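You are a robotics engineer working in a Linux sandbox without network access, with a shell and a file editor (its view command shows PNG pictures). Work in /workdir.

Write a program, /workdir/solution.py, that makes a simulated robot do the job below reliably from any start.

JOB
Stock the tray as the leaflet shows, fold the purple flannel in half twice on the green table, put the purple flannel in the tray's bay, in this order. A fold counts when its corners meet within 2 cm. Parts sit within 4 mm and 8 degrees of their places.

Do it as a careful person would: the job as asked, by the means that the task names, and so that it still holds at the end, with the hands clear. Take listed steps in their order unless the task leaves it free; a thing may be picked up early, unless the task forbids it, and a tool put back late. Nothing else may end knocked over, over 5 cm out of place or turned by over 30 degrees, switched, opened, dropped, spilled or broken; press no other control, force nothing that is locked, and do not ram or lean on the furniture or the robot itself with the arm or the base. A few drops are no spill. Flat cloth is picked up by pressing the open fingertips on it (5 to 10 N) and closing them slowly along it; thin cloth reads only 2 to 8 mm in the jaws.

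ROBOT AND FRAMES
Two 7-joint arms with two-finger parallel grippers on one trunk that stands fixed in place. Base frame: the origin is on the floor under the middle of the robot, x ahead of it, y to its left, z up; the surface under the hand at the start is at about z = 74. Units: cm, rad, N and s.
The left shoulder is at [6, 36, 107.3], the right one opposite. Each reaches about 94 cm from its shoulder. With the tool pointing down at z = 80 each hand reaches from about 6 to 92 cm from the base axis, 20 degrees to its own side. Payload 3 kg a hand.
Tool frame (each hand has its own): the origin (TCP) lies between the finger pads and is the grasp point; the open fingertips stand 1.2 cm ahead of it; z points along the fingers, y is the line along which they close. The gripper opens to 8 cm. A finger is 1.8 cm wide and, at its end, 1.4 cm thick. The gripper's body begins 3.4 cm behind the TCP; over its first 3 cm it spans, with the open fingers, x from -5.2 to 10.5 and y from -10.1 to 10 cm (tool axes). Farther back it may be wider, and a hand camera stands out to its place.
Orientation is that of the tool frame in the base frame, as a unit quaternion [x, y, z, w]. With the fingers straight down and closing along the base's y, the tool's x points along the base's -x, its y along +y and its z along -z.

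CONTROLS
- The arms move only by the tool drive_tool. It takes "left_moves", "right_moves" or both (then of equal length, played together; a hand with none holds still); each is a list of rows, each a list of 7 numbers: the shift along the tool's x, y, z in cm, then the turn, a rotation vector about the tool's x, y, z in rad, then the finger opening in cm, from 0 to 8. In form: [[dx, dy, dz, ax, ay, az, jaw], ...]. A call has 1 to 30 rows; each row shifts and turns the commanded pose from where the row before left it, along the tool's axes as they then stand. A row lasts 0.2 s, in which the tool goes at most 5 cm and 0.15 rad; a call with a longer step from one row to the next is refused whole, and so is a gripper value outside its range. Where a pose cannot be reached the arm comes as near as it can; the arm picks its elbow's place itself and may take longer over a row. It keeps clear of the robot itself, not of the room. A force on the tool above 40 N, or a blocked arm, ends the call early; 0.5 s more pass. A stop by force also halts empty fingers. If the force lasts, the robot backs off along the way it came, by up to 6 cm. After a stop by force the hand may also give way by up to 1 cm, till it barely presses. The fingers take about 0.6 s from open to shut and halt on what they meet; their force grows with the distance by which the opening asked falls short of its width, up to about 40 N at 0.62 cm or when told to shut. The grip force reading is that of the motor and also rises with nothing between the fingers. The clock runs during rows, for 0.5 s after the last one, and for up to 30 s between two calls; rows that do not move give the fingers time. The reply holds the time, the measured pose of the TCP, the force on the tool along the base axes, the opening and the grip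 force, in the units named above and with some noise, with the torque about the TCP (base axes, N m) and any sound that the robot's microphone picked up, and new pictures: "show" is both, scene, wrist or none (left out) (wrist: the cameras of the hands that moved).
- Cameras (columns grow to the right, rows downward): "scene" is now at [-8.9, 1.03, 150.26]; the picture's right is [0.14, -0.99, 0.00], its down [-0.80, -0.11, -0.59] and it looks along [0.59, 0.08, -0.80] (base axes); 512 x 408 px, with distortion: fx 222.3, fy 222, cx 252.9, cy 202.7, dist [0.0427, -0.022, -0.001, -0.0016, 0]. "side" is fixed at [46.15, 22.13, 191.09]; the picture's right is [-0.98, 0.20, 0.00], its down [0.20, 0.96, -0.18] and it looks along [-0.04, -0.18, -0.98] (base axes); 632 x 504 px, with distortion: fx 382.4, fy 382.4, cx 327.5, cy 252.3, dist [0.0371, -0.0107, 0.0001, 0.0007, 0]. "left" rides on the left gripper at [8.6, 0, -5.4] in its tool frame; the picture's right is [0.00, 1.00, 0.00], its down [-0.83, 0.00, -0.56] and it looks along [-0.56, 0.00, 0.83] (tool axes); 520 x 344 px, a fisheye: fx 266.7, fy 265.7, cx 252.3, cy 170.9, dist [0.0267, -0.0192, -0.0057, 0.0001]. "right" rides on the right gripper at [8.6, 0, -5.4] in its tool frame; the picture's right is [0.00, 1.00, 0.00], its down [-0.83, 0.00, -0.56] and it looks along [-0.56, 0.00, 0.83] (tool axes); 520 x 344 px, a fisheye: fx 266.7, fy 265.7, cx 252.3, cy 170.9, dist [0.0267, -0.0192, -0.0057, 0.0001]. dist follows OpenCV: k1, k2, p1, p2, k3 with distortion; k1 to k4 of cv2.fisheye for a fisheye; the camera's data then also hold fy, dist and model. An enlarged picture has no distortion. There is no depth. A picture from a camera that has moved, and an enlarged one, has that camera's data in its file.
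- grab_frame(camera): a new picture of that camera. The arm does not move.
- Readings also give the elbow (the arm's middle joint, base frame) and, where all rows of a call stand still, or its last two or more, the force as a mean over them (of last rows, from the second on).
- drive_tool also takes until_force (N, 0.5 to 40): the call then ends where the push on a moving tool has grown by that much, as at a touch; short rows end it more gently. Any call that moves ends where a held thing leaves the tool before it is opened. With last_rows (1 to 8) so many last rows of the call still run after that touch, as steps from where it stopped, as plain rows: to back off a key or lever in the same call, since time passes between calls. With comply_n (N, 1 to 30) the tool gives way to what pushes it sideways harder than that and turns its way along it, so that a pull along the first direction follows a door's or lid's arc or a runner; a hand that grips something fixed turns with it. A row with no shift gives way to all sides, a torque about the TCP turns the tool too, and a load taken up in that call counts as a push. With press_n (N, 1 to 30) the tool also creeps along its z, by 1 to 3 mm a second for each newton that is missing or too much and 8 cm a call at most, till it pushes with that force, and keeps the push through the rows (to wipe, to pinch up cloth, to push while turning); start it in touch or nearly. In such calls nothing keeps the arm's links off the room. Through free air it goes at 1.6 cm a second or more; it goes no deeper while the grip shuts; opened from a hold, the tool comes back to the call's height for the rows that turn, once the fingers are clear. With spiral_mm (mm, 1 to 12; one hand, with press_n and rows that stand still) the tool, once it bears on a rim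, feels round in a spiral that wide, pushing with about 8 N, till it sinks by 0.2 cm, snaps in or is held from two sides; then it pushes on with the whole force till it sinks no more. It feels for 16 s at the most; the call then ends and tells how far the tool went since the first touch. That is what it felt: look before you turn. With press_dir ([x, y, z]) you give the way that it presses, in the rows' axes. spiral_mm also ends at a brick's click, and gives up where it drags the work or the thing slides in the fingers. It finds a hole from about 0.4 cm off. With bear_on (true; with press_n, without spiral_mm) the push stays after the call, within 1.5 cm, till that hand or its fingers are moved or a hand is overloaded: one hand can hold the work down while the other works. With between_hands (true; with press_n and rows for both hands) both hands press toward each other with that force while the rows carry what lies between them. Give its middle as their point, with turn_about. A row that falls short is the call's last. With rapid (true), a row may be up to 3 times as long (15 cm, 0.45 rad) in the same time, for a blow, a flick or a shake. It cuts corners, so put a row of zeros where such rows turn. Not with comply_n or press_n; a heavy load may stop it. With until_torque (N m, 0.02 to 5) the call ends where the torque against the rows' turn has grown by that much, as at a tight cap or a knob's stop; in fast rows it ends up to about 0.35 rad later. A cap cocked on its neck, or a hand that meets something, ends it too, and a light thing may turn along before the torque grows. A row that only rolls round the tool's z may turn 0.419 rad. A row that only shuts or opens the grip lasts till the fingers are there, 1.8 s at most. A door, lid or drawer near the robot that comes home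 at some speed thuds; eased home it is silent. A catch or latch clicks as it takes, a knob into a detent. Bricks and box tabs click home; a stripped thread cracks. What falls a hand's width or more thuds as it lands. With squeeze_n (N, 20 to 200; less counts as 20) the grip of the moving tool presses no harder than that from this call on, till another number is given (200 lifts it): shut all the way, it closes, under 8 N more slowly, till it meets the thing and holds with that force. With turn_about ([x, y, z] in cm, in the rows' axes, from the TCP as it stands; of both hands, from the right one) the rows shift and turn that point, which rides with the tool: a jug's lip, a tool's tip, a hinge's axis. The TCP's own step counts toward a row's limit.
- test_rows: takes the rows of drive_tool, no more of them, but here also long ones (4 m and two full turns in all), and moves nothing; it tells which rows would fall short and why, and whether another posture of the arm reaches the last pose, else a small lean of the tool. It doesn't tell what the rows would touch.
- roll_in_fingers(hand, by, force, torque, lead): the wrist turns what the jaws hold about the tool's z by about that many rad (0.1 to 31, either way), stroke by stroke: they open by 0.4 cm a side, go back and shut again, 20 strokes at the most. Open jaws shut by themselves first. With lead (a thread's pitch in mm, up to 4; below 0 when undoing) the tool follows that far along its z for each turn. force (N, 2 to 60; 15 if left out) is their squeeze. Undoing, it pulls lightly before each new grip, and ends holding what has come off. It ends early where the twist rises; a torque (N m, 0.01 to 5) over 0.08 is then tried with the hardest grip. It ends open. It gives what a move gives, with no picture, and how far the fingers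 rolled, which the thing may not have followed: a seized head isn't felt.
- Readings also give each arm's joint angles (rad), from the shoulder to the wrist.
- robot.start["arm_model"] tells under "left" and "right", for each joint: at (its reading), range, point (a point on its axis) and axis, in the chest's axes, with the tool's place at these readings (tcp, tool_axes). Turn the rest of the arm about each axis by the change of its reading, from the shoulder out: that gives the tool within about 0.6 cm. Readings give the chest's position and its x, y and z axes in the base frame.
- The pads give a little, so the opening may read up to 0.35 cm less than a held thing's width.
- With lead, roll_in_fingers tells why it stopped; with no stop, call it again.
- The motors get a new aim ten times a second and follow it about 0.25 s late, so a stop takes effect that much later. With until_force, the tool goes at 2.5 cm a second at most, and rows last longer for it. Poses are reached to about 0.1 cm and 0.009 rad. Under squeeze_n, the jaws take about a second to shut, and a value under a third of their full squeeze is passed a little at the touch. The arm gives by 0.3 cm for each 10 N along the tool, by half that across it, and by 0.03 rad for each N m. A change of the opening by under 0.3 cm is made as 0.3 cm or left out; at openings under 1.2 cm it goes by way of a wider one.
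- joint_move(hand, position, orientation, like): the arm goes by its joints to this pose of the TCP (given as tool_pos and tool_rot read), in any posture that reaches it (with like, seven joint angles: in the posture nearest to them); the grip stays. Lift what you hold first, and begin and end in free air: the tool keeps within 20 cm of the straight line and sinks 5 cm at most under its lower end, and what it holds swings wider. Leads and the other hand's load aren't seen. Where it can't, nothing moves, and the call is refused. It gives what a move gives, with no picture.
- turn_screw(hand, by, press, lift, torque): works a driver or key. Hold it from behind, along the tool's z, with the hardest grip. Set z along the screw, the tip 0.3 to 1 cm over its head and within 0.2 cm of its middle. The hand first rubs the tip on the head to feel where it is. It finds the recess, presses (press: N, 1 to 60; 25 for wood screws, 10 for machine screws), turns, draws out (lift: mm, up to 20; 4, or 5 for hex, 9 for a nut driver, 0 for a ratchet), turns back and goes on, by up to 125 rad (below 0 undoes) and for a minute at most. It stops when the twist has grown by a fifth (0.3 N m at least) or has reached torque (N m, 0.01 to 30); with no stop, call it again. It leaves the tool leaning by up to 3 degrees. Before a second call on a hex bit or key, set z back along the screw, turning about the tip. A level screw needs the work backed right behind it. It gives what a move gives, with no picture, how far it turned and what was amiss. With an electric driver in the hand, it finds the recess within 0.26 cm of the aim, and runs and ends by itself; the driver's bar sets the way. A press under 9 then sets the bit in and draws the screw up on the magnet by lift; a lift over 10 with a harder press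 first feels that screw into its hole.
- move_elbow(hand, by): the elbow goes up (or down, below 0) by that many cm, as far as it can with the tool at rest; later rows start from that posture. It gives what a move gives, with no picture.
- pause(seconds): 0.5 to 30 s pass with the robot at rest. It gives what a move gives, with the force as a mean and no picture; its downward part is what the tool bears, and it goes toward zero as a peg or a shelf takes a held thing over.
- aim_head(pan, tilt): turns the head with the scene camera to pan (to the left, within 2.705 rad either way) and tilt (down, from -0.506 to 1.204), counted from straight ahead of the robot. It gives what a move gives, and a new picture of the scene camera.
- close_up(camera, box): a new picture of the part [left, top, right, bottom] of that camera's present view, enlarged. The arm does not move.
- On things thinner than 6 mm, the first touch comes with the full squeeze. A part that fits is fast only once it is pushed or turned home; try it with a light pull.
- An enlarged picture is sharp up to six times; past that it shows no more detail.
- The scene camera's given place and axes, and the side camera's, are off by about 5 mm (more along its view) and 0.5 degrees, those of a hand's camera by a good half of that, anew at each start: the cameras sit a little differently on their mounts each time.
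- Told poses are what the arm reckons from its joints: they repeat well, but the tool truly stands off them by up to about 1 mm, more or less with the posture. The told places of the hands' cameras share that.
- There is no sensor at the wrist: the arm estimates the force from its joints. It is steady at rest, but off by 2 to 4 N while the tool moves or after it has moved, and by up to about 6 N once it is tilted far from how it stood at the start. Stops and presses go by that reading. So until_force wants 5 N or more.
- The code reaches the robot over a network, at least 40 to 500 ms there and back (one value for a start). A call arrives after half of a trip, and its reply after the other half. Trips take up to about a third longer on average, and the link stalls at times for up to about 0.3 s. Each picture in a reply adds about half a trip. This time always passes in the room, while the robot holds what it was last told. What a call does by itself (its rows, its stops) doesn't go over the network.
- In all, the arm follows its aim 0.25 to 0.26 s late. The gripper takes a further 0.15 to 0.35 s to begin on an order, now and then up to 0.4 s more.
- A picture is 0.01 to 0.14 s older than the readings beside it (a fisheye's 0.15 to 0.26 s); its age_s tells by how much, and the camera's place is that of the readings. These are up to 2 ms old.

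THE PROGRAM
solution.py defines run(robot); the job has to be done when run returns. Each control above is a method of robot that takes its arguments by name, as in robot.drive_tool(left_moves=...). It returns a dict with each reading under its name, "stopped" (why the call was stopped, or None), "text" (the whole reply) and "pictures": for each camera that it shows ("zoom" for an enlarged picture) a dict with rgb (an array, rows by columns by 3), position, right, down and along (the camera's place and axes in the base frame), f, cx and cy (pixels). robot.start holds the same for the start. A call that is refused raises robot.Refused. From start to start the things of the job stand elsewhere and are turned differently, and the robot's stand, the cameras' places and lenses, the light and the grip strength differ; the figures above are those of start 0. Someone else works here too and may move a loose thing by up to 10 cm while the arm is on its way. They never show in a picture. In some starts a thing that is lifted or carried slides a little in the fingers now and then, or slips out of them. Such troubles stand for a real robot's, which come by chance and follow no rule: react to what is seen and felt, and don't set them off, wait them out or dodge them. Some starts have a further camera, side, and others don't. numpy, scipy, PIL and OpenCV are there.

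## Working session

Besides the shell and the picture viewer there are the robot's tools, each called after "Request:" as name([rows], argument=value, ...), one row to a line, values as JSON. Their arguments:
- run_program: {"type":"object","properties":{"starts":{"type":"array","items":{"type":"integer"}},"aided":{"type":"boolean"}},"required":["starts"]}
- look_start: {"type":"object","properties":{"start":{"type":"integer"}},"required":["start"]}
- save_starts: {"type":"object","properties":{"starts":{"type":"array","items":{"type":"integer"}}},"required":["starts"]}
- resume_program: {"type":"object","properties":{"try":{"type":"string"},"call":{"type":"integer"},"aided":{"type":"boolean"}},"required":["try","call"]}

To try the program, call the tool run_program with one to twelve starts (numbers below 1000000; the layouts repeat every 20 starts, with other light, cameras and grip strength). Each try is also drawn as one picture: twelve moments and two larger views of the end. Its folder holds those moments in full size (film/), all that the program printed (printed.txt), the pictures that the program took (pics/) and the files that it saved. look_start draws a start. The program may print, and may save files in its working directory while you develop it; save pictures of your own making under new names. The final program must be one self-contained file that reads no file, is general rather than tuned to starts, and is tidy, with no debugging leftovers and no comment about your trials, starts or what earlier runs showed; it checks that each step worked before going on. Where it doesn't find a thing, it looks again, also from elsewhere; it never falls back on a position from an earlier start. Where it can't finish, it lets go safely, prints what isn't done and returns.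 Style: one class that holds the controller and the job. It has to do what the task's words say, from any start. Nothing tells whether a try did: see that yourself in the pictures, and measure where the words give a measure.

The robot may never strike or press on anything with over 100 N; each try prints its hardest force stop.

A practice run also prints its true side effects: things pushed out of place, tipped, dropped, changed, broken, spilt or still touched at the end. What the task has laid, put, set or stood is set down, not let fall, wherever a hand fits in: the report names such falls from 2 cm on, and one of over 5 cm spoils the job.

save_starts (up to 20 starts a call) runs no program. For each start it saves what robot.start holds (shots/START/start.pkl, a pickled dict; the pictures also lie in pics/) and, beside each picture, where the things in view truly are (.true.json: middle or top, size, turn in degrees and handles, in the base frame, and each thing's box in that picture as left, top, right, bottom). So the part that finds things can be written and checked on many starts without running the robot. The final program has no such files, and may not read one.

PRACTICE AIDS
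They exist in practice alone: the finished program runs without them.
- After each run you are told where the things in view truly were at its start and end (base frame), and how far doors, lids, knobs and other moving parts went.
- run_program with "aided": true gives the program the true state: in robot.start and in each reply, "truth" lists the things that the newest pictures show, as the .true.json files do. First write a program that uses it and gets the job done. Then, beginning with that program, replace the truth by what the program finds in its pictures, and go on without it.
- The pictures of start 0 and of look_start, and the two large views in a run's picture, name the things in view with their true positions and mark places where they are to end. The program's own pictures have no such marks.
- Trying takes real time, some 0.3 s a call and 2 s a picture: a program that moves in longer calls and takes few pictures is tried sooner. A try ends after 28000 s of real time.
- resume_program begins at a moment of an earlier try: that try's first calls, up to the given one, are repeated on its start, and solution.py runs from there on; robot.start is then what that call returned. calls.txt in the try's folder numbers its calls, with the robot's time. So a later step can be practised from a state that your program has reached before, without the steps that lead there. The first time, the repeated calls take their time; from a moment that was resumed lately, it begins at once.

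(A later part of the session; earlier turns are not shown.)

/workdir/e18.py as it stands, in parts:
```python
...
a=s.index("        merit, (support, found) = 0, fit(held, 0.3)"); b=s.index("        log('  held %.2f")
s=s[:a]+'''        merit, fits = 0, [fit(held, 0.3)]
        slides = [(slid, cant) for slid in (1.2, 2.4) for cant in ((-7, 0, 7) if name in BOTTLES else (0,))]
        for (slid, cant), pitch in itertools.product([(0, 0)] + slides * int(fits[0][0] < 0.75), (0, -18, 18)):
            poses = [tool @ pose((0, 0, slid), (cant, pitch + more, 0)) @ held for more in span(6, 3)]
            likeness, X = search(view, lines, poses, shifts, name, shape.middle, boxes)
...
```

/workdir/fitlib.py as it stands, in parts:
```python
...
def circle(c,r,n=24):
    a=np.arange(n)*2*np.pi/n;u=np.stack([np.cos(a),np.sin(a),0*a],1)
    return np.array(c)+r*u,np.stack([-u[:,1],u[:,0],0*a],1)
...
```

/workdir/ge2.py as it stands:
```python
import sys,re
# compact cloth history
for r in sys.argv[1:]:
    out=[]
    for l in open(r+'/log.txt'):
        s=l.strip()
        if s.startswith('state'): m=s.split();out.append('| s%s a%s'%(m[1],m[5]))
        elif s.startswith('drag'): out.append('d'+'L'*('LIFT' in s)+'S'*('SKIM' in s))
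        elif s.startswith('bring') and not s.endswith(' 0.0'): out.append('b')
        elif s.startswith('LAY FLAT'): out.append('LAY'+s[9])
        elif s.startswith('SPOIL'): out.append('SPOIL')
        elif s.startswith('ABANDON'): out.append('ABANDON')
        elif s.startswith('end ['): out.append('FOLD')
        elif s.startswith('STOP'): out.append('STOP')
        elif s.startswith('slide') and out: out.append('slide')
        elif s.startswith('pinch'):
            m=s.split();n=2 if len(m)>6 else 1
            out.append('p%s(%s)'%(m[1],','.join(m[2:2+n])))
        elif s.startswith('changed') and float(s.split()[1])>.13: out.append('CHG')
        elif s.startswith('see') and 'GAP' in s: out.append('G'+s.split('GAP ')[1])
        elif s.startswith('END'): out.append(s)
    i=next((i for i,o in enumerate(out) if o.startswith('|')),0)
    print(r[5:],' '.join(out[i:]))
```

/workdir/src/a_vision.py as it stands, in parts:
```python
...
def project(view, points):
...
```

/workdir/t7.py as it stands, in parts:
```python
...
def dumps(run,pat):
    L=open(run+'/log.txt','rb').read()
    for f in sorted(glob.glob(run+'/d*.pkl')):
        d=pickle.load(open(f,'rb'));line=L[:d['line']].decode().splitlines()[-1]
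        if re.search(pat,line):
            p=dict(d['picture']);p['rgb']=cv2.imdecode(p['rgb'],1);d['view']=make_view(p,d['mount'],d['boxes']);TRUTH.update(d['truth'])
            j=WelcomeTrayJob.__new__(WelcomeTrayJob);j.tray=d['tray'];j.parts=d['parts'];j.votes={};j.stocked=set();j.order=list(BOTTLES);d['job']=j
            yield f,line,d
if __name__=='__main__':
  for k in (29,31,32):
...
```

```bash
cd /workdir; for f in m_str.py m_wal.py m_var.py; do echo "#### $f"; cat $f | cut -c1-330; done
```

```text
#### m_str.py

    def truth(self, tag, hand):
        X = self.tool(hand)
        view = self.look(hand); dump(self, view, 'hand', None, tag=tag)
        if tag not in ('before', 'after'):
            view = self.look_closer('scene', self.view_of('scene', self.scene.picture), at(TRUTH['purple flannel']['centre'], TABLE + 4) + grid((-12, 12), (-12, 12), (-4, 4)).reshape(-1, 3))
            dump(self, view, 'side', None, tag=tag)
        C = np.array(TRUTH['purple flannel']['own_corners'])
        if self.o is None: self.o = np.argsort(C[:, 2])
        C = C[self.o]; R = standing((0, 0), self.fold_yaw)[:3, :3]
        log('  %-6s G%.2f' % (tag, norm(C[:, None, :2] - C[None, :, :2], axis=-1).max()), C[0] - (0, 0, TABLE), *((C[1:] - C[0]) @ R).round(1), 'gap', self.gap(hand), 'z%.2f' % (X[2, 3] - TABLE), self.reading[hand + '_ft_force'][2])

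    def packet(self):
        outline = self.see_flannel('left'); box = flannel_box(outline, self.fold_yaw); along, across = box.axes; self.fold_yaw = heading(along)
        self.truth('before', 'left')
        return box, box.middle - box.size[0] / 2 * along + box.size[1] / 2 * across

    def stroke(self, corner, axes, a, b, z):
        A, B = (hand_pose(at(corner + np.array(p) @ axes, TABLE + z + 1.3), -90 + heading(axes[0])) for p in (a, b))
        log('STROKE', a, b, z)
        self.travel('left', raised(A, 4), 0); self.move('left', [A], step=1.5); self.move('left', [B], step=1, rest=2); log('   f', self.reading['left_ft_force']); self.move('left', [raised(B, 8)]); self.truth('after', 'left')

    def carry_packet(self, mode, bite=5.5, roll=12, lean=8, still=0.7, zend=3.2, rise=1.2, off=3.5):
        box, corner = self.packet(); along, across = box.axes
        log('CARRY', mode, box.size, 'fill %.2f' % box.fill, bite, roll, lean, still, zend, off)
        PINCHES[4] = (bite, bite + 0.8, roll, TABLE + 1.37 + np.sin(np.radians(roll)) * (bite + 0.8) / 2)
        offset, inward, far = {'near': ((0, -off), (1, 0), (15.5, -13)), 'side': ((off, 0), (0, -1), (13, -15.5))}[mode]
        offset, inward = np.array(offset) @ box.axes, unit(inward) @ box.axes
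        yaw = wrap(heading(inward) + 90, -50, 180)
        view, outline = self.hover_over('left', corner + offset, inward, yaw, 4)
        corner = fit_corner(outline, corner, (along, -across), (12, 12))
        if not self.pinch({'left': SimpleNamespace(tip=corner + offset, inward=inward, view=view, yaw=yaw)}, 4): return
        self.truth('shut', 'left')
        start, packet = self.tool('left'), standing(corner, heading(along))
        goal = standing(self.home, 0)
        held, yaw = apply(inv(packet), start[:3, 3])[:2], yaw_and_lean(inv(packet) @ start)[0]; way = inv(packet)[:2, :2] @ inward
        def over(frame, part, z, lean):
            return within_reach('left', apply(frame, at(held + part * (far - held), z)), heading(frame[:, 0]) + yaw, -lean * frame[:2, :2] @ way)
        self.move('left', [raised(start, 2), over(packet, 0.35, 7.8, 0), over(packet, 0.8, 19, 0), over(goal, 0.9, 19, 0)], step=2, rest=4); self.truth('hang', 'left'); self.fold_yaw = 0
        self.move('left', [over(goal, *stage) for stage in ((0.9, 14.5, 0), (0.6, 10.3, 0), (0.25, 6, lean * 0.7), (0, zend, lean))], step=1.5, rest=2); self.truth('down', 'left')
        self.release({'left': goal[:2, :2] @ way}, bite + 1, still=still, rise=rise); self.truth('after', 'left')
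        self.flannel = apply(goal, (8, -8, 0))[:2]

    def do(self):
        restore(self); self.folds = 2; self.o = None; self.scene = self.look('scene')
        self.look('right'); self.flannel = np.array(TRUTH['purple flannel']['centre'][:2]); self.park('right'); self.home = np.array([40, self.tray_side() - 7])
        self.carry_packet('side')
        box, corner = self.packet()
        for z in (2.6, 2.1, 1.6):
            self.stroke(corner, box.axes, (3, -11), (3, 1), z)
        self.stroke(corner, box.axes, (3, -15), (3, 0), 1.6)
        self.carry_packet('side', still=2.0, rise=0.5)


def run(robot):
    WelcomeTrayJob(robot).do()
#### m_wal.py

    def truth(self, tag, hand):
        X = self.tool(hand)
        view = self.look(hand); dump(self, view, 'hand', None, tag=tag)
        if tag not in ('before',):
            view = self.look_closer('scene', self.view_of('scene', self.scene.picture), at(TRUTH['purple flannel']['centre'], TABLE + 4) + grid((-12, 12), (-12, 12), (-4, 4)).reshape(-1, 3))
            dump(self, view, 'side', None, tag=tag)
        C = np.array(TRUTH['purple flannel']['own_corners'])
        if self.o is None: self.o = np.argsort(C[:, 2])
        C = C[self.o]; R = standing((0, 0), self.fold_yaw)[:3, :3]
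        log('  %-6s G%.2f' % (tag, norm(C[:, None, :2] - C[None, :, :2], axis=-1).max()), C[0] - (0, 0, TABLE), *((C[1:] - C[0]) @ R).round(1), 'gap', self.gap(hand), 'z%.2f' % (X[2, 3] - TABLE), self.reading[hand + '_ft_force'][2])

    def packet(self):
        outline = self.see_flannel('left'); box = flannel_box(outline, self.fold_yaw); along, across = box.axes; self.fold_yaw = heading(along)
        self.truth('before', 'left'); log('   box', box.middle, box.size, self.fold_yaw)
        return box

    def wipe(self, poses, opening, z=3.0, press=5):
        self.travel('left', raised(poses[0], 5), opening); self.move('left', [poses[0]], step=1.5, until_force=8)
        if press: self.move('left', [self.tool('left')], rest=6, press_n=press)
        dz = self.tool('left')[2, 3] - poses[0][2, 3]; log('WIPE z%.2f' % (self.tool('left')[2, 3] - TABLE), self.reading['left_ft_force'])
        self.move('left', [raised(X, dz) for X in poses[1:]], step=1, rest=2); log('   f', self.reading['left_ft_force'])
        self.move('left', [raised(self.tool('left'), 9)]); self.truth('after', 'left')

    def crease_carry(self, path, bite=5.5, roll=12, hand='left'):
        box = self.packet(); along, across = box.axes
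        log('CARRY', bite, roll, path)
        PINCHES[4] = (bite, bite + 0.8, roll, TABLE + 1.37 + np.sin(np.radians(roll)) * (bite + 0.8) / 2)
        inward = across; tip = box.middle - box.size[1] / 2 * across
        view, outline = self.hover_over(hand, tip, inward, 0, 4)
        if not self.pinch({hand: SimpleNamespace(tip=tip, inward=inward, view=view, yaw=0)}, 4): return
        self.truth('shut', hand)
        X = self.tool(hand); ty = heading(self.tray[:, 0])
        def over(y, z, lean=0): return hand_pose(apply(self.tray, (0, y, z)), ty, -lean * self.tray[:2, 1])
        y0 = apply(inv(self.tray), X[:3, 3])[1]
        self.move(hand, [raised(X, 1), over(y0 + 1, 7, 6), over(y0 + 2, path[0][1])], step=1.5, rest=0)
        for stage in path:
            self.move(hand, [over(*stage)], step=1.2, rest=2); self.truth('go', hand)
        self.release({hand: -self.tray[:2, 1]}, bite + 1, still=0.3, rise=1.2); self.truth('after', hand)
        self.flannel = apply(self.tray, at(BAY, 0))[:2]

    def do(self):
        restore(self); self.folds = 2; self.o = None; self.scene = self.look('scene')
        self.look('right'); self.flannel = np.array(TRUTH['purple flannel']['centre'][:2]); self.park('right')
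        box = self.packet(); end = apply(self.tray, (0, -18 - 13.5, 0))[:2]
        poses = [hand_pose(at(box.middle + (0, -2) + (end - box.middle) * t, TABLE + 3.2) + (0, 2 * (t == 0), 0), self.fold_yaw - 180 + (180 - self.fold_yaw) * t) for t in np.linspace(0, 1, 7)]
        self.wipe(poses, 6); self.fold_yaw = 180; self.flannel = end
        self.crease_carry([(-14, 12), (-11, 12), (-8.2, 12), (-5.6, 8), (-3.5, 5)])
        box = self.packet(); local = apply(inv(self.tray), at(box.middle, 0))[:2]
        for extra in (0.5, 1.5):
            box = self.packet(); local = apply(inv(self.tray), at(box.middle, 0))[:2]
            shift = np.array([10 + extra - local[0] - box.size[0] / 2, -17.35 - extra - local[1] + box.size[1] / 2]); log('JOG', shift)
            self.wipe([hand_pose(apply(self.tray, at(local + d, 3.9)), 45) for d in (0, shift)], 5, press=4)
        self.packet()


def run(robot):
    WelcomeTrayJob(robot).do()
#### m_var.py

    def layers(self, tag, view=None, frame=None):
        view = view or self.look('left')
        C = np.array(TRUTH['purple flannel']['own_corners'])
        if self.o is None:
            k = C[:, 2].argmin(); w = 1 if C[(k + 1) % 4, 2] < C[k - 1, 2] else -1
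            self.o = (k + w * np.arange(4)) % 4
        C = C[self.o]; G = norm(C[:, None, :2] - C[None, :, :2], axis=-1).max()
        D = (C[1:] - C[0]) @ pose(turn=(0, 0, self.fold_yaw))[:3, :3]
        log('  @%-6s G%.2f' % (tag, G), (C[0] - (0, 0, TABLE)).round(1).tolist(), D.round(1).tolist(), 'gap', self.gap('left'), 'z%.2f' % (self.tool('left')[2, 3] - TABLE), self.reading['left_ft_force'][2])
        if tag in ('close', 'shut', 'down'): dump(self, view, 'cloth', None, tag=tag, order=self.o)
        return G, C

    def by_tip(self, q, inward, yaw, roll, gap):
        X = hand_pose((0, 0, 0), yaw, roll * inward)
        y = X[:3, 1] * np.sign(X[:2, 1] @ inward)
        return pose(q - gap / 2 * y - 1.25 * X[:3, 2]) @ X

    def trial(self, box):
        r = self.rng; P, A, R, D = r.choice((0, 1)), r.choice((3.5, 7.5)), r.choice((0, 1, 3), p=(0.12, 0.44, 0.44)), r.choice((0, 1.5))
        along, across = box.axes; yaw = heading(along) - 180
        corner = box.middle - box.size[0] / 2 * along + box.size[1] / 2 * across
        floor = TABLE + FLOOR * self.over_tray(box.middle)
        view, outline = self.hover_over('left', corner + A * along, -across, yaw, 4)
        corner = outline and fit_corner(outline, corner, (along, -across), (12, 12))
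        if corner is None:
            log('  no corner'); self.fails += 1; return
        if floor > TABLE and apply(inv(self.tray), at(corner + A * along, 0))[0] < -7.3:
            log('  near wall'); self.stroke(box, -1.2 * across, 1.0, 7.5); self.fails += 0.5; return
        log('TRIAL P%d A%.1f R%d D%.1f bay%d' % (P, A, R, D, floor > TABLE)); self.layers('before', view)
        q, inward = corner + A * along - 5.75 * across, -across
        gaps = np.linspace(6.3, 1.4, 8)
        if P == 0:
            shape = [(12, 1.45 - (6.3 - g) / 2 * 0.208, g) for g in gaps]
        else:
            shape = [(min(np.degrees(np.arcsin(1.25 / (g + 1.4))), 21), 1.1, g) for g in gaps]
        poses = [self.by_tip(at(q, floor + h), inward, yaw, roll, g) for roll, h, g in shape]
        if not self.move('left', [raised(poses[0], 2)], 6.3, step=3, rest=1): self.fails += 1; return
        self.move('left', poses[:1], step=0.7); log('    press', self.reading['left_ft_force'])
        self.drive({'left': [(X, g) for X, g in zip(poses[1:], gaps[1:])] + [(poses[-1], 0)] * 2}, rest=3)
        self.layers('shut')
        start, packet = self.tool('left'), standing(corner, heading(along), floor)
        bay = self.tray @ standing(np.add(BAY, (-6.5, -8.0)), 90, FLOOR); out = bay[:2, 1]; byaw = heading(bay[:, 0]) - 180
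        held = apply(inv(packet), start[:3, 3])[:2]; far, k = ((13, -15.5), 12.3) if A < 5 else ((7.5, -15.5), 9.5)
        roll = shape[-1][0]

        def over(frame, part, z, lean, back=0.0):
            return within_reach('left', apply(frame, at(held + part * (far - held) - (0, back), z)), heading(frame[:, 0]) - 180, -lean * frame[:2, 1])

        lifting = [raised(start, 2), over(packet, 0.35, 3.5 + 0.35 * k, 0), over(packet, 0.8, 6.9 + k, 0), over(bay, 0.8, 6.9 + k, 0)]
        ok = self.move('left', lifting, step=2, rest=4)
        laying = [over(bay, part, 3.2 + k * part, lean, D) for part, lean in ((0.8, 0), (0.6, 0), (0.25, 0.6 * roll))]
        laying[0] = over(bay, 0.8, 3.2 + k * 0.9, 0, D * 0.3)
        laying += [over(bay, 0, 3.2, 8 if R == 0 else roll, back) for back in (D, 0)]
        self.move('left', laying, step=1.5, rest=2 if R == 0 else 0)
        self.fold_yaw, self.flannel = heading(bay[:, 0]), apply(self.tray, at(BAY, 0))[:2]
        if R == 0:
            self.layers('down')
            self.release({'left': -out}, 6.5, still=0.7, rise=1.8)
        else:
            q = apply(bay, (A, -5.75, 0))
            h = shape[-1][1]
            self.move('left', [self.by_tip(q + h * UP, -out, byaw, roll, 1.4)], step=0.5, rest=2); self.layers('down')
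            if R == 1:
                steps = [(self.by_tip(q + hh * UP, -out, byaw, ro, g), g) for ro, hh, g in shape[::-1][1:]]
            else:
                steps = [(self.by_tip(q + (h + 0.25 * t) * UP, -out, byaw, roll + (-10 - roll) * t, 1.4 + 5.4 * t), 1.4 + 5.4 * t) for t in np.linspace(0, 1, 9)[1:]]
            self.drive({'left': [(self.tool('left'), 2.2)] * 2 + steps[1:] + steps[-1:] * 2 + [(raised(steps[-1][0], 2), steps[-1][1])]}, step=0.7, rest=0)
            self.move('left', [raised(self.tool('left'), 7)])
        self.close_look()

    def close_look(self):
        self.travel('left', self.viewpoint(apply(self.tray, at(np.add(BAY, (-4, -5)), 1.5)), self.rng.choice((20, 45)), 22, self.rng.choice((-15, 0))), 8)
        return self.layers('close')

    def stroke(self, box, v, h, inset):
        along, across = box.axes
        place = box.middle + (inset - box.size[0] / 2) * along + (box.size[1] / 2 - inset) * across - v / 2
        X = hand_pose(at(place, TABLE + FLOOR + h + 1.25), -45)
        log('STROKE h%.1f inset%.1f' % (h, inset), (box.axes @ v).round(1).tolist())
        self.travel('left', raised(X, 4), 0); self.layers('before')
        self.move('left', [X], step=1, rest=2); log('    press', self.reading['left_ft_force'])
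        self.move('left', [pose(at(v, 0)) @ X], step=0.5, rest=2); self.move('left', [raised(self.tool('left'), 6)], step=2)
        self.close_look()

    def fold_and_store(self):
        self.survey()
        self.front, self.right = np.maximum(find_table(self.scene), (0, self.tray_side() - LANE))
        self.rng = np.random.default_rng(int(self.scene.rgb.sum())); self.o = None; self.fails = 0; strokes = 0
        self.calibrate_hand('right', (-3, -9, DECK), ((55, 22, 0), (20, 24, 0), (90, 32, 0), (60, 36, -12)))
        while self.reading['t'] < 830:
            hand = 'left' if self.folds == 2 and apart(self.tool('right'), PARKED['right'])[0] < 2 else 'right'
            if hand == 'right':
                self.stand_by()
            outline = self.see_flannel(hand)
            box, beyond = flannel_box(outline, self.fold_yaw), self.beyond_bay(outline)
            log('state', self.folds, 't', self.reading['t'], 'area %.0f' % outline.area, box.size, 'fill %.2f' % box.fill, 'beyond %.1f' % beyond, apply(inv(self.tray), at(box.middle, 0))[:2], '%.0f' % heading(box.axes[0]))
            slack = 1.5 if self.over_tray(box.middle) else 1
            C = np.array(TRUTH['purple flannel']['own_corners']); G = norm(C[:, None, :2] - C[None, :, :2], axis=-1).max()
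            if self.folds and (abs(box.size - (SIDE / 2 + 0.7, SIDE / self.folds + 0.7)).max() > 2 * slack or 1 - box.fill > 0.12 * slack) or self.folds == 2 and (G > 4.5 or self.fails > 2):
                self.folds, self.idle, self.carries, self.o, self.fails = 0, 1, 0, None, 0
                if self.reading['t'] > 720: break
            if self.folds == 0:
                self.spread_step(outline)
            elif self.folds == 1:
                self.second_fold(box)
            elif not self.over_tray(box.middle):
                place = standing((max(self.front + 14, 47), self.tray_side() - 14), 90)
                far, angle = apart(standing(box.middle, heading(box.axes[0])), place)
                if far < 4 and angle < 15:
                    self.park('right'); self.sight_tray(self.look_down('left', self.tray[:3, 3], 32)); self.trial(box)
                else:
                    self.wipe_to(box, place)
            else:
                v = (C[self.o[0]] - C[self.o[2:]].mean(0) / 2 - C[self.o[3]] / 2)[:2]
                if G > 2.2 and norm(v) > 1 and strokes < 2:
                    strokes += 1; self.stroke(box, v * min(1, 2.5 / norm(v)), self.rng.choice((1.3, 1.7, 2.1)), 4.5)
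                else:
                    strokes = 0; self.trial(box)

    def do(self):
        self.set_up()
        stock_part = self.stock_part
        def limited(*a):
            if self.reading['t'] > 600: raise LookupError('late')
            return stock_part(*a)
        self.stock_part = limited
        self.stock_tray(); self.check_tray(); self.stock_tray()
        self.park(); self.look('scene'); final(self)
        self.fold_and_store()
        log('END', len(self.stocked), 't', self.reading['t'])


def run(robot):
    WelcomeTrayJob(robot).do()
```

```bash
cd /workdir; for r in runs/04[012]_start*; do echo -n "${r#runs/}: "; grep -E "^  @(shut|down)|^VAR|^CARRY" $r/log.txt | tr -s ' ' | cut -c1-110 | head -6| tr '\n' ';'; echo; done | cut -c1-420
```

```text
040_start121: 
040_start122: 
040_start123: 
040_start124: 
040_start126: 
040_start128: 
040_start131: 
040_start134: 
040_start135: 
040_start97: 
040_start98: 
040_start99: 
041_start125: 
041_start127:  @shut G1.58 [44.8, -11.6, 0.9] [[-0.3, -0.0, 0.4], [-0.2, 0.6, 2.2], [-1.1, -0.7, 3.6]] gap 1.3 z2.37 10.2; @down G1.35 [58.7, 14.2, 1.6] [[-0.3, 0.0, 0.5], [-0.2, 0.5, 2.4], [-1.1, -0.5, 3.9]] gap 1.15 z3.19 13.6; @shut G1.58 [59.0, 14.4, 1.4] [[-0.5, 0.1, -0.1], [0.0, 0.3, 0.1], [-1.3, 0.9, 4.0]] gap 1.39 z2.68 5.8; @down G1.51 [59.0, 14.6, 1.5] [[-0.5, 0.2, -0.1], [-0.1, 0.4, 0.2], [-1.5, 0.2, 4.0]]
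041_start129:  @shut G4.84 [47.4, -15.3, 1.1] [[0.6, 0.4, 0.7], [-0.9, 0.2, 2.7], [-0.9, -4.2, 5.1]] gap 0.95 z2.38 9.2; @down G6.22 [59.2, 12.2, 0.9] [[-1.7, -1.4, 1.5], [-3.1, -1.8, 3.4], [-2.9, -5.5, 5.8]] gap 0.88 z3.12 13.3; @shut G3.48 [60.8, 12.7, 1.4] [[-0.2, 1.0, 0.1], [-1.5, 0.8, 2.5], [-1.3, -2.3, 4.7]] gap 1.17 z2.66 5.6; @down G3.30 [61.5, 10.8, 1.3] [[-0.3, 1.0, 1.0], [-1.7, 0.3, 2.7], [-1.1, -2.2, 4.7]
041_start130:  @shut G1.10 [44.8, -12.2, 1.1] [[0.2, 0.2, 0.8], [0.2, 0.4, 2.2], [0.2, -0.7, 3.9]] gap 1.18 z2.52 11.1; @down G1.20 [58.8, 13.4, 1.9] [[0.2, 0.1, 0.7], [0.2, 0.4, 2.1], [0.3, -0.8, 3.9]] gap 1.15 z3.28 14.6; @shut G4.95 [56.7, 14.6, 1.8] [[-0.0, -0.5, 1.1], [0.2, -0.3, 2.5], [-0.7, -4.9, 4.2]] gap 1.15 z3.02 10.7; @down G4.94 [56.4, 15.7, 2.0] [[-0.1, -0.6, 1.2], [-0.0, -0.4, 2.4], [-0.6, -4.9, 4.3]] 
041_start132:  @shut G0.81 [44.1, -21.1, 0.2] [[-0.6, -0.4, 1.2], [-0.8, -0.0, 2.8], [-0.7, -0.4, 4.6]] gap 1.27 z2.17 6.9; @down G1.35 [57.3, 4.4, 0.9] [[-0.9, -1.0, 1.4], [-1.2, -0.5, 3.0], [-1.0, -0.7, 4.8]] gap 1.08 z3.06 8.0; @shut G1.35 [58.4, 4.8, 0.9] [[-1.0, -0.9, 1.7], [-1.0, -0.8, 2.2], [-0.5, -1.1, 4.0]] gap 1.33 z2.91 11.1; @down G1.28 [57.5, 5.3, 1.0] [[-1.0, -0.8, 1.8], [-1.0, -0.8, 2.3], [-0.6, -0.9, 
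041_start133: 
041_start136:  @shut G1.04 [43.0, -11.5, 0.9] [[-0.3, -0.1, 0.8], [-0.1, 0.1, 2.4], [-0.4, -0.9, 4.2]] gap 0.9 z2.34 10.1; @down G6.90 [54.3, 10.6, 1.2] [[3.2, 5.7, 1.2], [3.4, 6.0, 2.7], [3.2, 4.9, 4.6]] gap 0.82 z3.00 11.2;
041_start137:  @shut G3.64 [41.6, -15.0, 1.7] [[-0.4, -1.4, 1.0], [-1.3, -0.0, 2.2], [-2.2, -2.9, 4.0]] gap 1.25 z2.44 10.3; @down G3.00 [55.7, 10.5, 1.8] [[-0.0, -0.8, 1.5], [-1.2, 0.3, 2.6], [-1.8, -2.4, 4.5]] gap 1.18 z3.10 11.7; @shut G2.44 [58.3, 9.8, 1.3] [[-0.5, 0.3, 1.3], [-1.4, 2.0, 3.3], [-1.7, 0.8, 2.8]] gap 1.02 z2.76 6.8; @down G1.92 [58.4, 10.6, 2.4] [[-0.6, 0.0, 1.3], [-1.5, 1.2, 3.7], [-1.8, -0.1, 2.9
041_start138: 
041_start139: 
041_start140:  @shut G1.48 [42.2, -21.9, 0.6] [[0.2, 0.6, 1.0], [0.2, 0.8, 1.9], [0.9, -0.5, 4.4]] gap 1.3 z2.26 8.5; @down G1.43 [53.0, 3.0, 1.4] [[0.1, 0.7, 0.9], [0.1, 0.9, 1.9], [0.7, -0.4, 4.5]] gap 1.18 z3.09 8.8; @shut G2.28 [53.6, 3.3, 1.6] [[-0.1, 0.2, 1.0], [-0.5, 1.5, 3.6], [0.4, -0.6, 3.6]] gap 1.25 z2.90 10.3; @down G2.45 [53.5, 4.1, 1.7] [[-0.1, 0.2, 1.0], [-0.2, 1.6, 3.6], [0.3, -0.8, 3.6]] gap 1.2 z2.
041_start141:  @shut G4.53 [51.8, -10.4, 1.1] [[1.2, -0.1, 2.0], [-0.5, -0.9, 4.1], [0.5, -4.5, 5.4]] gap 1.33 z2.31 9.8; @down G4.39 [65.0, 16.2, 1.4] [[-0.2, -0.5, 2.2], [-1.9, -2.1, 4.5], [-0.9, -4.3, 5.6]] gap 1.19 z2.96 7.9; @shut G2.15 [67.2, 14.7, 1.7] [[1.1, 0.8, 0.4], [-0.9, 0.0, 4.6], [0.4, -0.3, 4.4]] gap 1.19 z2.87 9.0; @down G2.46 [66.8, 15.2, 1.6] [[1.2, 1.1, 0.6], [-1.0, 0.0, 4.6], [0.7, 0.2, 4.5]] gap
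042_start142:  @shut G1.30 [6.4,-43.4,0.3] [[-0.6,-0.6,0.1],[0.6,-0.5,0.6],[0.5,0.1,1.7]]; @down G2.67 [7.0,-15.9,1.2] [[-0.5,1.4,0.2],[0.7,1.8,0.6],[0.6,2.6,1.3]];
042_start143: 
042_start144:  @shut G2.12 [5.8,-44.4,0.5] [[-1.0,-0.5,0.3],[0.0,0.1,0.6],[0.5,1.0,1.5]]; @down G2.97 [6.2,-16.2,1.4] [[-1.1,0.2,0.2],[0.0,1.3,0.2],[0.9,2.4,1.0]];
042_start145:  @shut G1.66 [9.0,-41.6,0.3] [[-0.4,-0.9,0.2],[-0.4,-1.1,1.6],[-1.4,-0.9,2.6]]; @down G2.15 [7.8,-14.5,1.1] [[-0.2,0.8,0.5],[0.0,1.9,1.6],[-1.0,1.9,2.4]];
042_start146:  @shut G1.39 [8.0,-42.8,0.3] [[0.2,-0.6,0.5],[-0.2,-1.0,1.4],[-1.1,-0.1,2.3]]; @down G2.65 [7.1,-15.7,1.3] [[0.5,1.9,-0.2],[0.3,1.5,0.9],[-0.5,2.6,1.9]];
042_start147:  @shut G1.92 [5.4,-44.7,0.3] [[-0.9,0.0,0.9],[0.4,0.3,1.8],[0.6,1.2,2.6]]; @down G2.19 [6.2,-15.0,0.9] [[-1.0,-0.1,0.9],[0.2,0.1,1.8],[0.6,1.4,2.6]];
042_start148: 
042_start149:  @shut G1.58 [5.4,-45.1,0.3] [[-0.7,0.5,0.7],[0.8,0.5,1.5],[0.6,1.4,2.6]]; @down G3.49 [6.6,-16.5,0.9] [[-1.1,1.9,0.7],[0.5,2.2,1.4],[0.8,3.4,2.5]];
042_start150: 
042_start151:  @shut G1.60 [5.4,-45.1,0.3] [[0.5,-0.0,0.5],[0.6,-0.2,1.0],[0.7,1.4,2.1]]; @down G3.76 [5.6,-16.7,1.8] [[0.8,2.1,-0.4],[1.1,1.9,0.0],[1.1,3.6,1.2]];
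042_start152:  @shut G1.79 [6.1,-44.3,0.3] [[0.2,-0.5,0.5],[0.7,-0.0,1.6],[1.0,1.1,1.8]]; @down G2.51 [7.0,-15.6,0.9] [[-0.2,0.9,0.5],[0.0,1.0,1.5],[0.2,2.5,1.7]];
042_start153: 
```

```bash
cd /workdir; cat > t53.py <<'EOF'
exec(open('t7.py').read().split("if __name__")[0])
out=[]
n=int(sys.argv[1])
for run in sys.argv[2:]:
    for i,(f,line,d) in enumerate(dumps(run,'@mid')):
        if i!=n: continue
        v=d['view'];C=np.array(d['truth']['purple flannel']['own_corners'])[d['order']];c=project(v,C.mean(0)+(-4,2,0));z=2.3
        M=np.float32([[z,0,190-z*c[0]],[0,z,190-z*c[1]]]);im=cv2.warpAffine(v.rgb,M,(390,380),flags=cv2.INTER_CUBIC)
        im=np.uint8(255*(im/255)**.7)
        for k,q in enumerate(project(v,C)): cv2.circle(im,tuple(int(t) for t in M@[*q,1]),3,((255,0,0),(0,255,0),(0,255,255),(255,255,0))[k],-1)
        cv2.putText(im,run[-3:]+line[8:15],(5,20),0,.6,(255,255,255),2);out.append(im)
while len(out)%4: out.append(out[0]*0)
cv2.imwrite('v/a.png',np.vstack([np.hstack(out[i:i+4]) for i in range(0,len(out),4)])[...,::-1])
EOF
python3 t53.py 0 runs/043_start*
```

```text
(no output)
```

View /workdir/v/a.png

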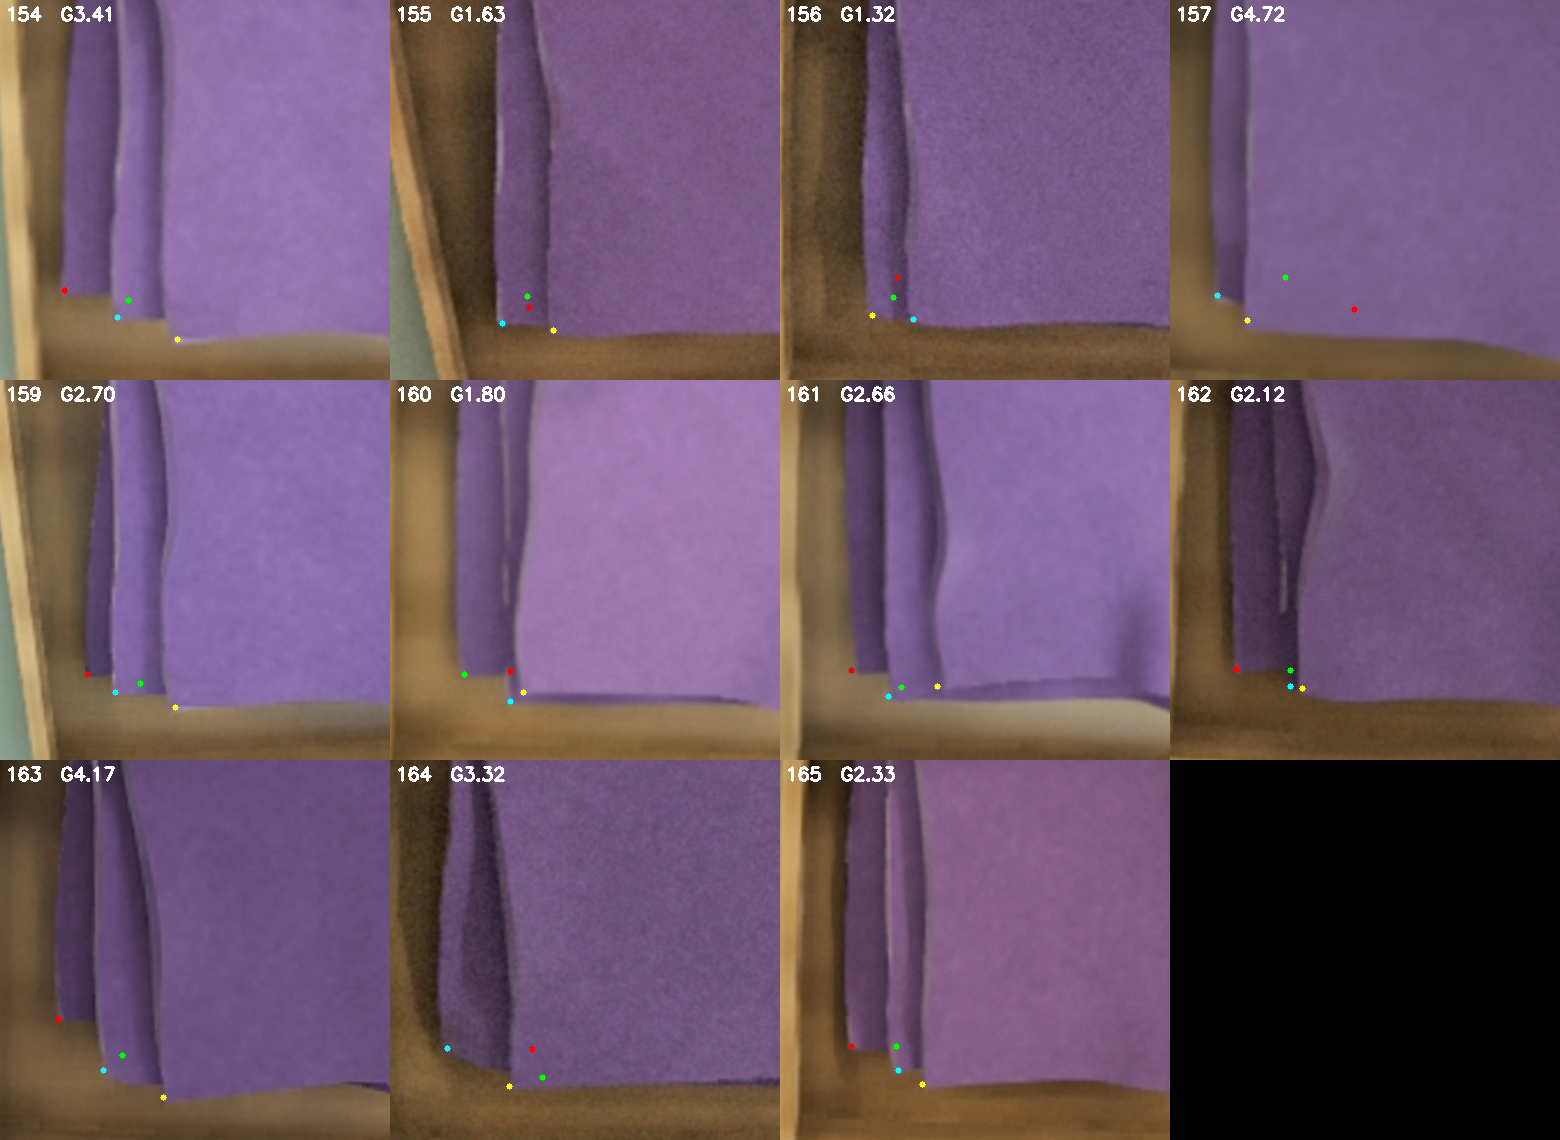

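```bash
cd /workdir; python3 ge2.py runs/043_start* | cut -c1-700; for k in 158 161 156; do echo == $k; grep -E "^[a-z]+ t |STOP|LOST|SHORT|MOVED|aside|slide|not seen|^state 0" runs/043_start$k/log.txt | cut -c1-110 | awk '!/^state/ || !s++' | tr '\n' ';'; echo; done; grep -h FINAL runs/043_start*/log.txt | awk '{gsub(/[\[\]]/," "); d=sqrt($3*$3+$4*$4); if(d>m[$2])m[$2]=d} END{for(k in m)print k,m[k]}'
```

```text
043_start154 | s0 a320 p1(0.7) d | s0 a504 b p1(0.79) d | s0 a540 p1(0.58,0.74) LAYF | s0 a878 p1(0.61,0.58) FOLD G0.91 | s1 a452 p2(0.92) FOLD G1.12 | s2 a232 G1.40 | s2 a236 p4(1.24) G3.41 | s2 a239 END True 7 t 583.0
043_start155 | s0 a335 p1(0.42) d | s0 a556 b p1(0.42) d | s0 a580 p1(0.62,0.45) LAYF | s0 a887 p1(0.38,0.51) FOLD G0.82 | s1 a459 p2(1.17) FOLD G1.42 | s2 a239 G1.46 | s2 a238 p4(1.25) G1.63 | s2 a244 END True 7 t 733.0
043_start156 | s0 a318 p1(0.67) d | s0 a563 b p1(0.73) d | s0 a565 p1(0.59) d | s0 a597 p1(0.62) d | s0 a857 p1(0.36,0.42) FOLD G1.57 | s1 a461 p2(0.7) FOLD G1.43 | s2 a245 G1.30 | s2 a242 STOP p4(3.72) G1.32 | s2 a245 END True 7 t 660.7
043_start157 | s0 a336 p1(0.42) d | s0 a411 p1(0.47) d | s0 a741 p1(0.6,0.68) LAYF | s0 a711 p1(0.53,0.5) FOLD G1.53 | s1 a471 p2(0.65) FOLD G1.43 | s2 a246 G1.14 | s2 a248 p4(1.25) G4.72 | s2 a260 END True 7 t 640.3
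043_start158 | s0 a335 p1(0.27) d | s0 a580 b p1(0.74) d | s0 a606 p1(0.47,0.7) LAYF | s0 a901 p1(0.59,0.43) FOLD G1.30 | s1 a466 p2(0.82) FOLD END False 7 t 891.1
043_start159 | s0 a332 p1(0.59) d | s0 a487 b p1(0.55) d | s0 a506 p1(0.63,0.7) LAYF | s0 a894 p1(0.37,0.37) LAYT | s0 a900 p1(0.41,0.33) LAYT | s0 a894 p1(0.33,0.55) FOLD G0.63 | s1 a459 p2(0.93) FOLD G1.26 | s2 a233 G1.40 | s2 a234 p4(1.18) G2.70 | s2 a230 END True 7 t 764.4
043_start160 | s0 a338 p1(0.69) d | s0 a706 b p1(0.65) d | s0 a844 p1(0.67,0.4) LAYF | s0 a894 p1(0.29,0.57) LAYF | s0 a894 p1(0.55,0.42) FOLD G1.36 | s1 a462 p2(0.71) FOLD G1.36 | s2 a234 G0.99 | s2 a235 p4(1.28) G1.80 | s2 a230 END True 7 t 668.8
043_start161 | s0 a335 p1(0.4) d | s0 a701 p1(0.48) d | s0 a831 p1(0.55,0.48) LAYF | s0 a837 p1(0.42) d | s0 a842 p1(0.29) d | s0 a826 p1(0.4) d | s0 a818 b p1(0.35) d | s0 a823 p1(0.37) d | s0 a824 b p1(0.46) d | s0 a821 p1(0.53) d | s0 a848 b p1(0.31) d | s0 a832 p1(0.42,0.44) LAYF | s0 a891 p1(0.57,0.42) FOLD G1.35 | s1 a470 p2(0.77) FOLD G1.49 | s2 a246 G1.57 | s2 a243 STOP p4(3.01) G2.66 | s2 a233 END True 7 t 886.8
043_start162 | s0 a346 p1(0.34) d | s0 a531 b p1(0.6) d | s0 a546 p1(0.45,0.73) LAYF | s0 a896 p1(0.43,0.42) FOLD G1.50 | s1 a470 p2(0.72) FOLD G0.90 | s2 a246 G0.71 | s2 a246 p4(1.23) G2.12 | s2 a238 END True 7 t 647.6
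043_start163 | s0 a300 p1(0.6) d | s0 a598 p1(0.65) d | s0 a818 b p1(0.65) d | s0 a819 p1(0.6,0.45) LAYF | s0 a890 p1(0.68,0.55) FOLD G1.00 | s1 a458 p2(1.05) FOLD G1.64 | s2 a237 G1.61 | s2 a239 p4(1.35) G4.17 | s2 a240 END True 7 t 594.6
043_start164 | s0 a337 p1(0.66) d | s0 a568 p1(0.42) d | s0 a868 p1(0.69,0.51) FOLD G0.86 | s1 a471 p2(1.08) FOLD G1.90 | s2 a245 G1.79 | s2 a242 p4(1.56) G3.32 | s2 a257 END True 7 t 499.5
043_start165 | s0 a342 p1(0.69) d | s0 a716 b p1(0.67) d | s0 a615 p1(0.67) d | s0 a750 b p1(0.78) d | s0 a688 p1(0.63,0.73) LAYF | s0 a886 b p1(0.32) d | s0 a782 p1(0.59) d | s0 a902 b p1(0.53) d | s0 a901 p1(0.63,0.61) FOLD G1.33 | s1 a464 p2(0.82) FOLD G0.95 | s2 a243 G0.72 | s2 a238 p4(1.22) G2.33 | s2 a237 END True 7 t 779.6
== 158
yellow t 34.7;black t 71.9;pink t 99.6;green t 131.4;yellow t 169.4;black t 202.5;tumbler t 230.0;dish t 253.2;  STOP stopped in row 6 (left hand): the held thing left the tool; the commanded pose is now the measured one;  LOST 0.0;dish t 268.9;soap t 291.1;  slide [0.03 0.35] down 0.38 [1.2, 0.4, 6.6];  slide [-0.02  0.39] down 0.38 [-0.7, 0.2, 5.6];soap t 349.7;soap t 380.5;  SHORT [0.84 0.  ] [array([50.15, 39.29, 80.28])];  slide [-1.76 -3.03] down 0.86 [0.0, -0.9, 1.8];  SHORT [0.72 0.16] [array([48.39, 36.22, 79.44])];soap t 416.4;  aside yellow;  aside black;yellow t 510.0;  STOP stopped in row 6 (left hand): the held thing left the tool; the commanded pose is now the measured one;  LOST 0.0;black t 531.7;yellow t 558.2;yellow t 603.7;state 0 t 688.1 area 335 [25.76 17.22] fill 0.76 beyond 58.9 [  3.75 -61.82] 36;
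== 161
yellow t 34.8;black t 72.9;pink t 112.3;green t 150.8;tumbler t 174.9;dish t 199.9;  not seen dish 0.34;soap t 239.3;  slide [0.21 0.13] down 0.42 [-1.3, -0.1, 6.1];state 0 t 329.0 area 335 [24.68 17.47] fill 0.78 beyond 44.4 [  3.95 -51.52] 8;  STOP stopped in row 4 (left hand): the force on the tool passed its limit at 40 N (the readings are from aft;
== 156
yellow t 33.0;black t 66.8;pink t 93.4;green t 127.1;yellow t 153.8;green t 191.0;tumbler t 217.5;tumbler t 242.2;dish t 263.6;soap t 287.2;  slide [-0.02  0.3 ] down 0.40 [-3.3, 0.6, 6.8];state 0 t 385.8 area 318 [23.69 18.08] fill 0.74 beyond 41.8 [  0.33 -50.18] -0;  STOP stopped in row 3 (left hand): the force on the tool passed its limit at 40 N (the readings are from aft;
tumbler 0.223607
dish 0.215407
yellow 0.223607
pink 0.141421
black 0.223607
soap 0.18
green 0.223607
```

```bash
cd /workdir; for k in 156 161; do grep -B6 -A8 "force on the tool" runs/043_start$k/log.txt | cut -c1-230; echo; done; sed -n '/^soap t 291/,/^yellow t 510/p' runs/043_start158/log.txt | cut -c1-120 | head -90
```

```text
  tray 0.99 E[ 0.04 -0.06  0.  ] y0 t0/0
  hover open 0.27 own [[57.4, -16.7, 75.7], [57.0, -15.6, 76.2], [56.9, -15.5, 74.3], [57.2, -16.3, 74.7]]
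    joints left [0.517, 0.438, 0.188, 2.147, 0.206, 0.442, 0.459]
    crease 0.21483294216959856
    changed 0.01
    press 2.1 z2.16
  STOP stopped in row 3 (left hand): the force on the tool passed its limit at 40 N (the readings are from after the 
    pinch 4 3.72 1.1 z2.15
  @shut   G1.21 [6.1,-41.9,0.3] [[0.3,-0.7,0.4],[0.1,-0.1,1.9],[0.5,-1.1,1.4]]
  @down   G1.41 [6.6,-13.9,0.9] [[0.5,-0.1,0.5],[0.6,0.6,1.8],[0.8,-0.8,1.3]]
  see open 0.25 own [[57.9, 12.3, 76.2], [57.7, 13.6, 76.7], [57.1, 13.1, 74.9], [57.6, 13.0, 75.4]] GAP 1.32
state 2 t 639.5 area 245 [15.98 16.55] fill 0.93 beyond -1.2 [-0.1  -7.71] -177
  @mid    G1.32 [6.6,-13.9,0.9] [[0.5,-0.1,0.5],[0.6,0.5,1.8],[0.8,-0.8,1.3]]
    est (array([  7.13, -13.64]), array([ 0.09, -1.35]))
  STROKE [0.1, -2.2]

  tray 0.99 E[0.04 0.22 0.  ] y0 t0/0
  hover open 0.27 own [[78.4, -15.6, 75.6], [77.0, -14.9, 77.0], [78.4, -14.3, 74.3], [78.5, -14.8, 74.8]]
    joints left [0.744, 0.88, -0.309, 1.374, 0.553, 0.857, 0.278]
    crease 0.10569949753896603
    changed 0.01
    press 3.0 z2.11
  STOP stopped in row 4 (left hand): the force on the tool passed its limit at 40 N (the readings are from after the 
    pinch 4 3.01 2.4 z2.07
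  @shut   G1.70 [7.8,-41.2,0.3] [[0.2,-0.5,0.5],[-0.1,-1.3,1.3],[-1.5,-0.5,2.7]]
  @down   G2.66 [7.2,-15.6,0.9] [[0.3,1.6,0.5],[0.2,1.1,1.4],[-0.9,2.5,2.7]]
  see open 0.25 own [[77.9, 12.7, 76.3], [76.8, 14.0, 77.6], [77.7, 11.5, 74.9], [78.0, 13.2, 75.4]] GAP 2.66
  elbow left [0.681, 0.344, -0.517, 1.574, 0.148, 1.477, -0.098] [22.1, 28.2, 134.62] [0.681, 0.344, -0.517, 1.574, 0.148, 1.477, -0.098] [22.1, 28.2, 134.62]
state 2 t 854.6 area 233 [16.04 15.48] fill 0.94 beyond -0.7 [ 0.74 -8.73] -178
  @mid    G2.66 [7.2,-15.7,0.9] [[0.3,1.7,0.5],[0.2,1.2,1.4],[-0.9,2.5,2.7]]
    est (array([  6.44, -13.05]), array([ 0.62, -2.5 ]))

soap t 291.1
  plan cost 3.1 pitch 0 yaw -15 place yaw -2
  sight soap 0.72 E[ 0.03 -0.06  0.  ] y0 t0/0
  held 0.64 0.86 dev [-0.15  0.08  0.11][-0.  0. -0.] E[ 0.18 -0.1  -0.14] y0 t0/0
  grip 3.55 24.0
  held 0.90 0.90 dev [-0.11 -0.04  0.1 ][-0.  1.  0.] E[ 0.19 -0.04 -0.09] y0 t9/9
  tray 0.93 E[0.05 0.04 0.  ] y1 t0/0
  down (0, 0) above -0.02 [0.0, 0.6, 2.0]
  tray 0.83 E[0.04 0.01 0.  ] y1 t0/0
  sight soap 0.89 E[-0.05 -0.12  0.  ] y0 t0/0
  slide [0.03 0.35] down 0.38 [1.2, 0.4, 6.6]
  tray 0.86 E[0.05 0.03 0.  ] y1 t0/0
  sight soap 0.74 E[-0.09 -0.43  0.  ] y0 t0/0
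  slide [-0.02  0.39] down 0.38 [-0.7, 0.2, 5.6]
  tray 0.88 E[0.06 0.03 0.  ] y1 t0/0
  sight soap 0.88 E[-0.19 -0.1   1.7 ] y-0 t0/0
  check [-0.1   0.35  1.7 ] turn -1.0 doubt 0
soap t 349.7
  plan cost 5.3 pitch 0 yaw -3 place yaw -2
  sight soap 0.83 E[ 0.29 -0.06  0.  ] y3 t0/0
  no plan
  sight soap 0.84 E[ 0.26 -0.11  0.  ] y3 t0/0
  no plan
  sight soap 0.71 E[ 0.3  -0.07  0.  ] y1 t0/0
  no plan
  sight soap 0.87 E[-0.71  0.02  1.7 ] y0 t0/0
  plan cost 5.2 pitch 0 yaw -3 place yaw -2
  sight soap 0.81 E[ 0.27 -0.02  0.  ] y3 t0/0
  no plan
  sight soap 0.71 E[ 0.3  -0.04  0.  ] y1 t0/0
soap t 380.5
  tray 0.97 E[ 0.01 -0.02  0.  ] y1 t0/0
  no plan
  sight soap 0.94 E[ 0.31 -0.14  0.  ] y1 t0/0
  no plan
  sight soap 0.94 E[-0.15  0.37  1.7 ] y0 t0/0
  SHORT [0.84 0.  ] [array([50.15, 39.29, 80.28])]
  slide [-1.76 -3.03] down 0.86 [0.0, -0.9, 1.8]
  SHORT [0.72 0.16] [array([48.39, 36.22, 79.44])]
  no plan
  sight soap 0.95 E[-0.24  0.01  1.7 ] y0 t0/0
  plan cost 5.6 pitch 0 yaw -3 place yaw -2
  sight soap 0.79 E[0.29 0.05 0.  ] y-4 t0/0
  no plan
  sight soap 0.94 E[-0.16  0.37  1.7 ] y1 t0/0
soap t 416.4
  tray 1.00 E[-0.   -0.03  0.  ] y1 t0/0
  no plan
  sight soap 0.95 E[-0.25  0.05  1.7 ] y1 t0/0
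  plan cost 5.7 pitch 0 yaw -2 place yaw -2
  sight soap 0.74 E[-0.18  0.06  0.  ] y3 t0/0
  no plan
  sight soap 0.74 E[-0.11 -0.03  0.  ] y1 t0/0
  aside yellow
  tray 0.99 E[-0.01 -0.03  0.  ] y1 t0/0
  plan cost 2.4 pitch 0 yaw -22 spot [ 45.71 -10.09  74.  ] tilt 0
  sight yellow 0.84 E[-0.08 -0.12  0.  ] y-1 t0/0
  plan cost 2.2 pitch 0 yaw -22 spot [ 45.71 -10.09  74.  ] tilt 0
  sight yellow 0.85 E[-0.08 -0.12  0.  ] y-3 t0/0
  held 0.64 0.86 dev [ 0.18  0.12 -0.27][ 0. -0. -6.] E[-0.23 -0.02  0.26] y3 t0/0
  grip 2.65 24.3
  held 0.66 0.83 dev [ 0.02 -0.03 -0.16][-0.  0. -3.] E[-0.11 -0.    0.12] y1 t0/1
  down (0, 0) above 0.15 [-0.2, 0.1, 2.2]
  sight yellow 0.76 E[-0.05 -0.07  0.  ] y-17 t0/0
  check [-0.96 55.38 -0.6 ] turn -45.6 doubt 18
  aside black
  tray 0.99 E[-0.01 -0.03  0.  ] y1 t0/0
  plan cost 2.5 pitch 0 yaw -2 spot [55.26 61.97 74.  ] tilt 0
  sight black 0.82 E[-0.01 -0.13  0.  ] y-3 t0/0
  plan cost 2.3 pitch 0 yaw -6 spot [55.26 61.97 74.  ] tilt 0
  sight black 0.81 E[-0.04 -0.15  0.  ] y-3 t0/0
  held 0.68 0.80 dev [ 0.21  0.01 -0.25][ 0. -0. -0.] E[-0.22 -0.08  0.24] y-3 t0/0
  grip 2.65 23.8
  held 0.69 0.85 dev [ 0.11 -0.03 -0.16][-0. -0. -1.] E[-0.04 -0.14  0.22] y-2 t1/1
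  down (0, 0) above 0.17 [0.6, -0.2, 1.9]
  sight black 0.78 E[ 0.02 -0.14  0.  ] y0 t0/0
  check [ -2.08 -17.1   -0.6 ] turn 34.4 doubt 17
  plan cost 7.3 pitch 0 yaw -2 place yaw -2
  sight soap 0.88 E[ 0.19 -0.01  0.  ] y3 t0/0
  held 0.86 0.64 dev [0.04 0.04 0.04][-0.  3.  0.] E[ 0.09 -0.02 -0.03] y3 t2/0
  grip 3.55 24.0
  held 0.85 0.78 dev [ 0.01 -0.    0.1 ][-0.  1.  0.] E[ 0.23 -0.05 -0.07] y1 t10/10
  tray 1.00 E[0.08 0.05 0.  ] y1 t0/0
  down (0, 0) above 0.01 [0.3, 1.2, 2.0]
  tray 0.90 E[0.05 0.   0.  ] y1 t0/0
  sight soap 0.99 E[-0.12 -0.08  0.  ] y0 t0/0
  check [-0.1 -0.1  0. ] turn -0.2 doubt 0
yellow t 510.0
```

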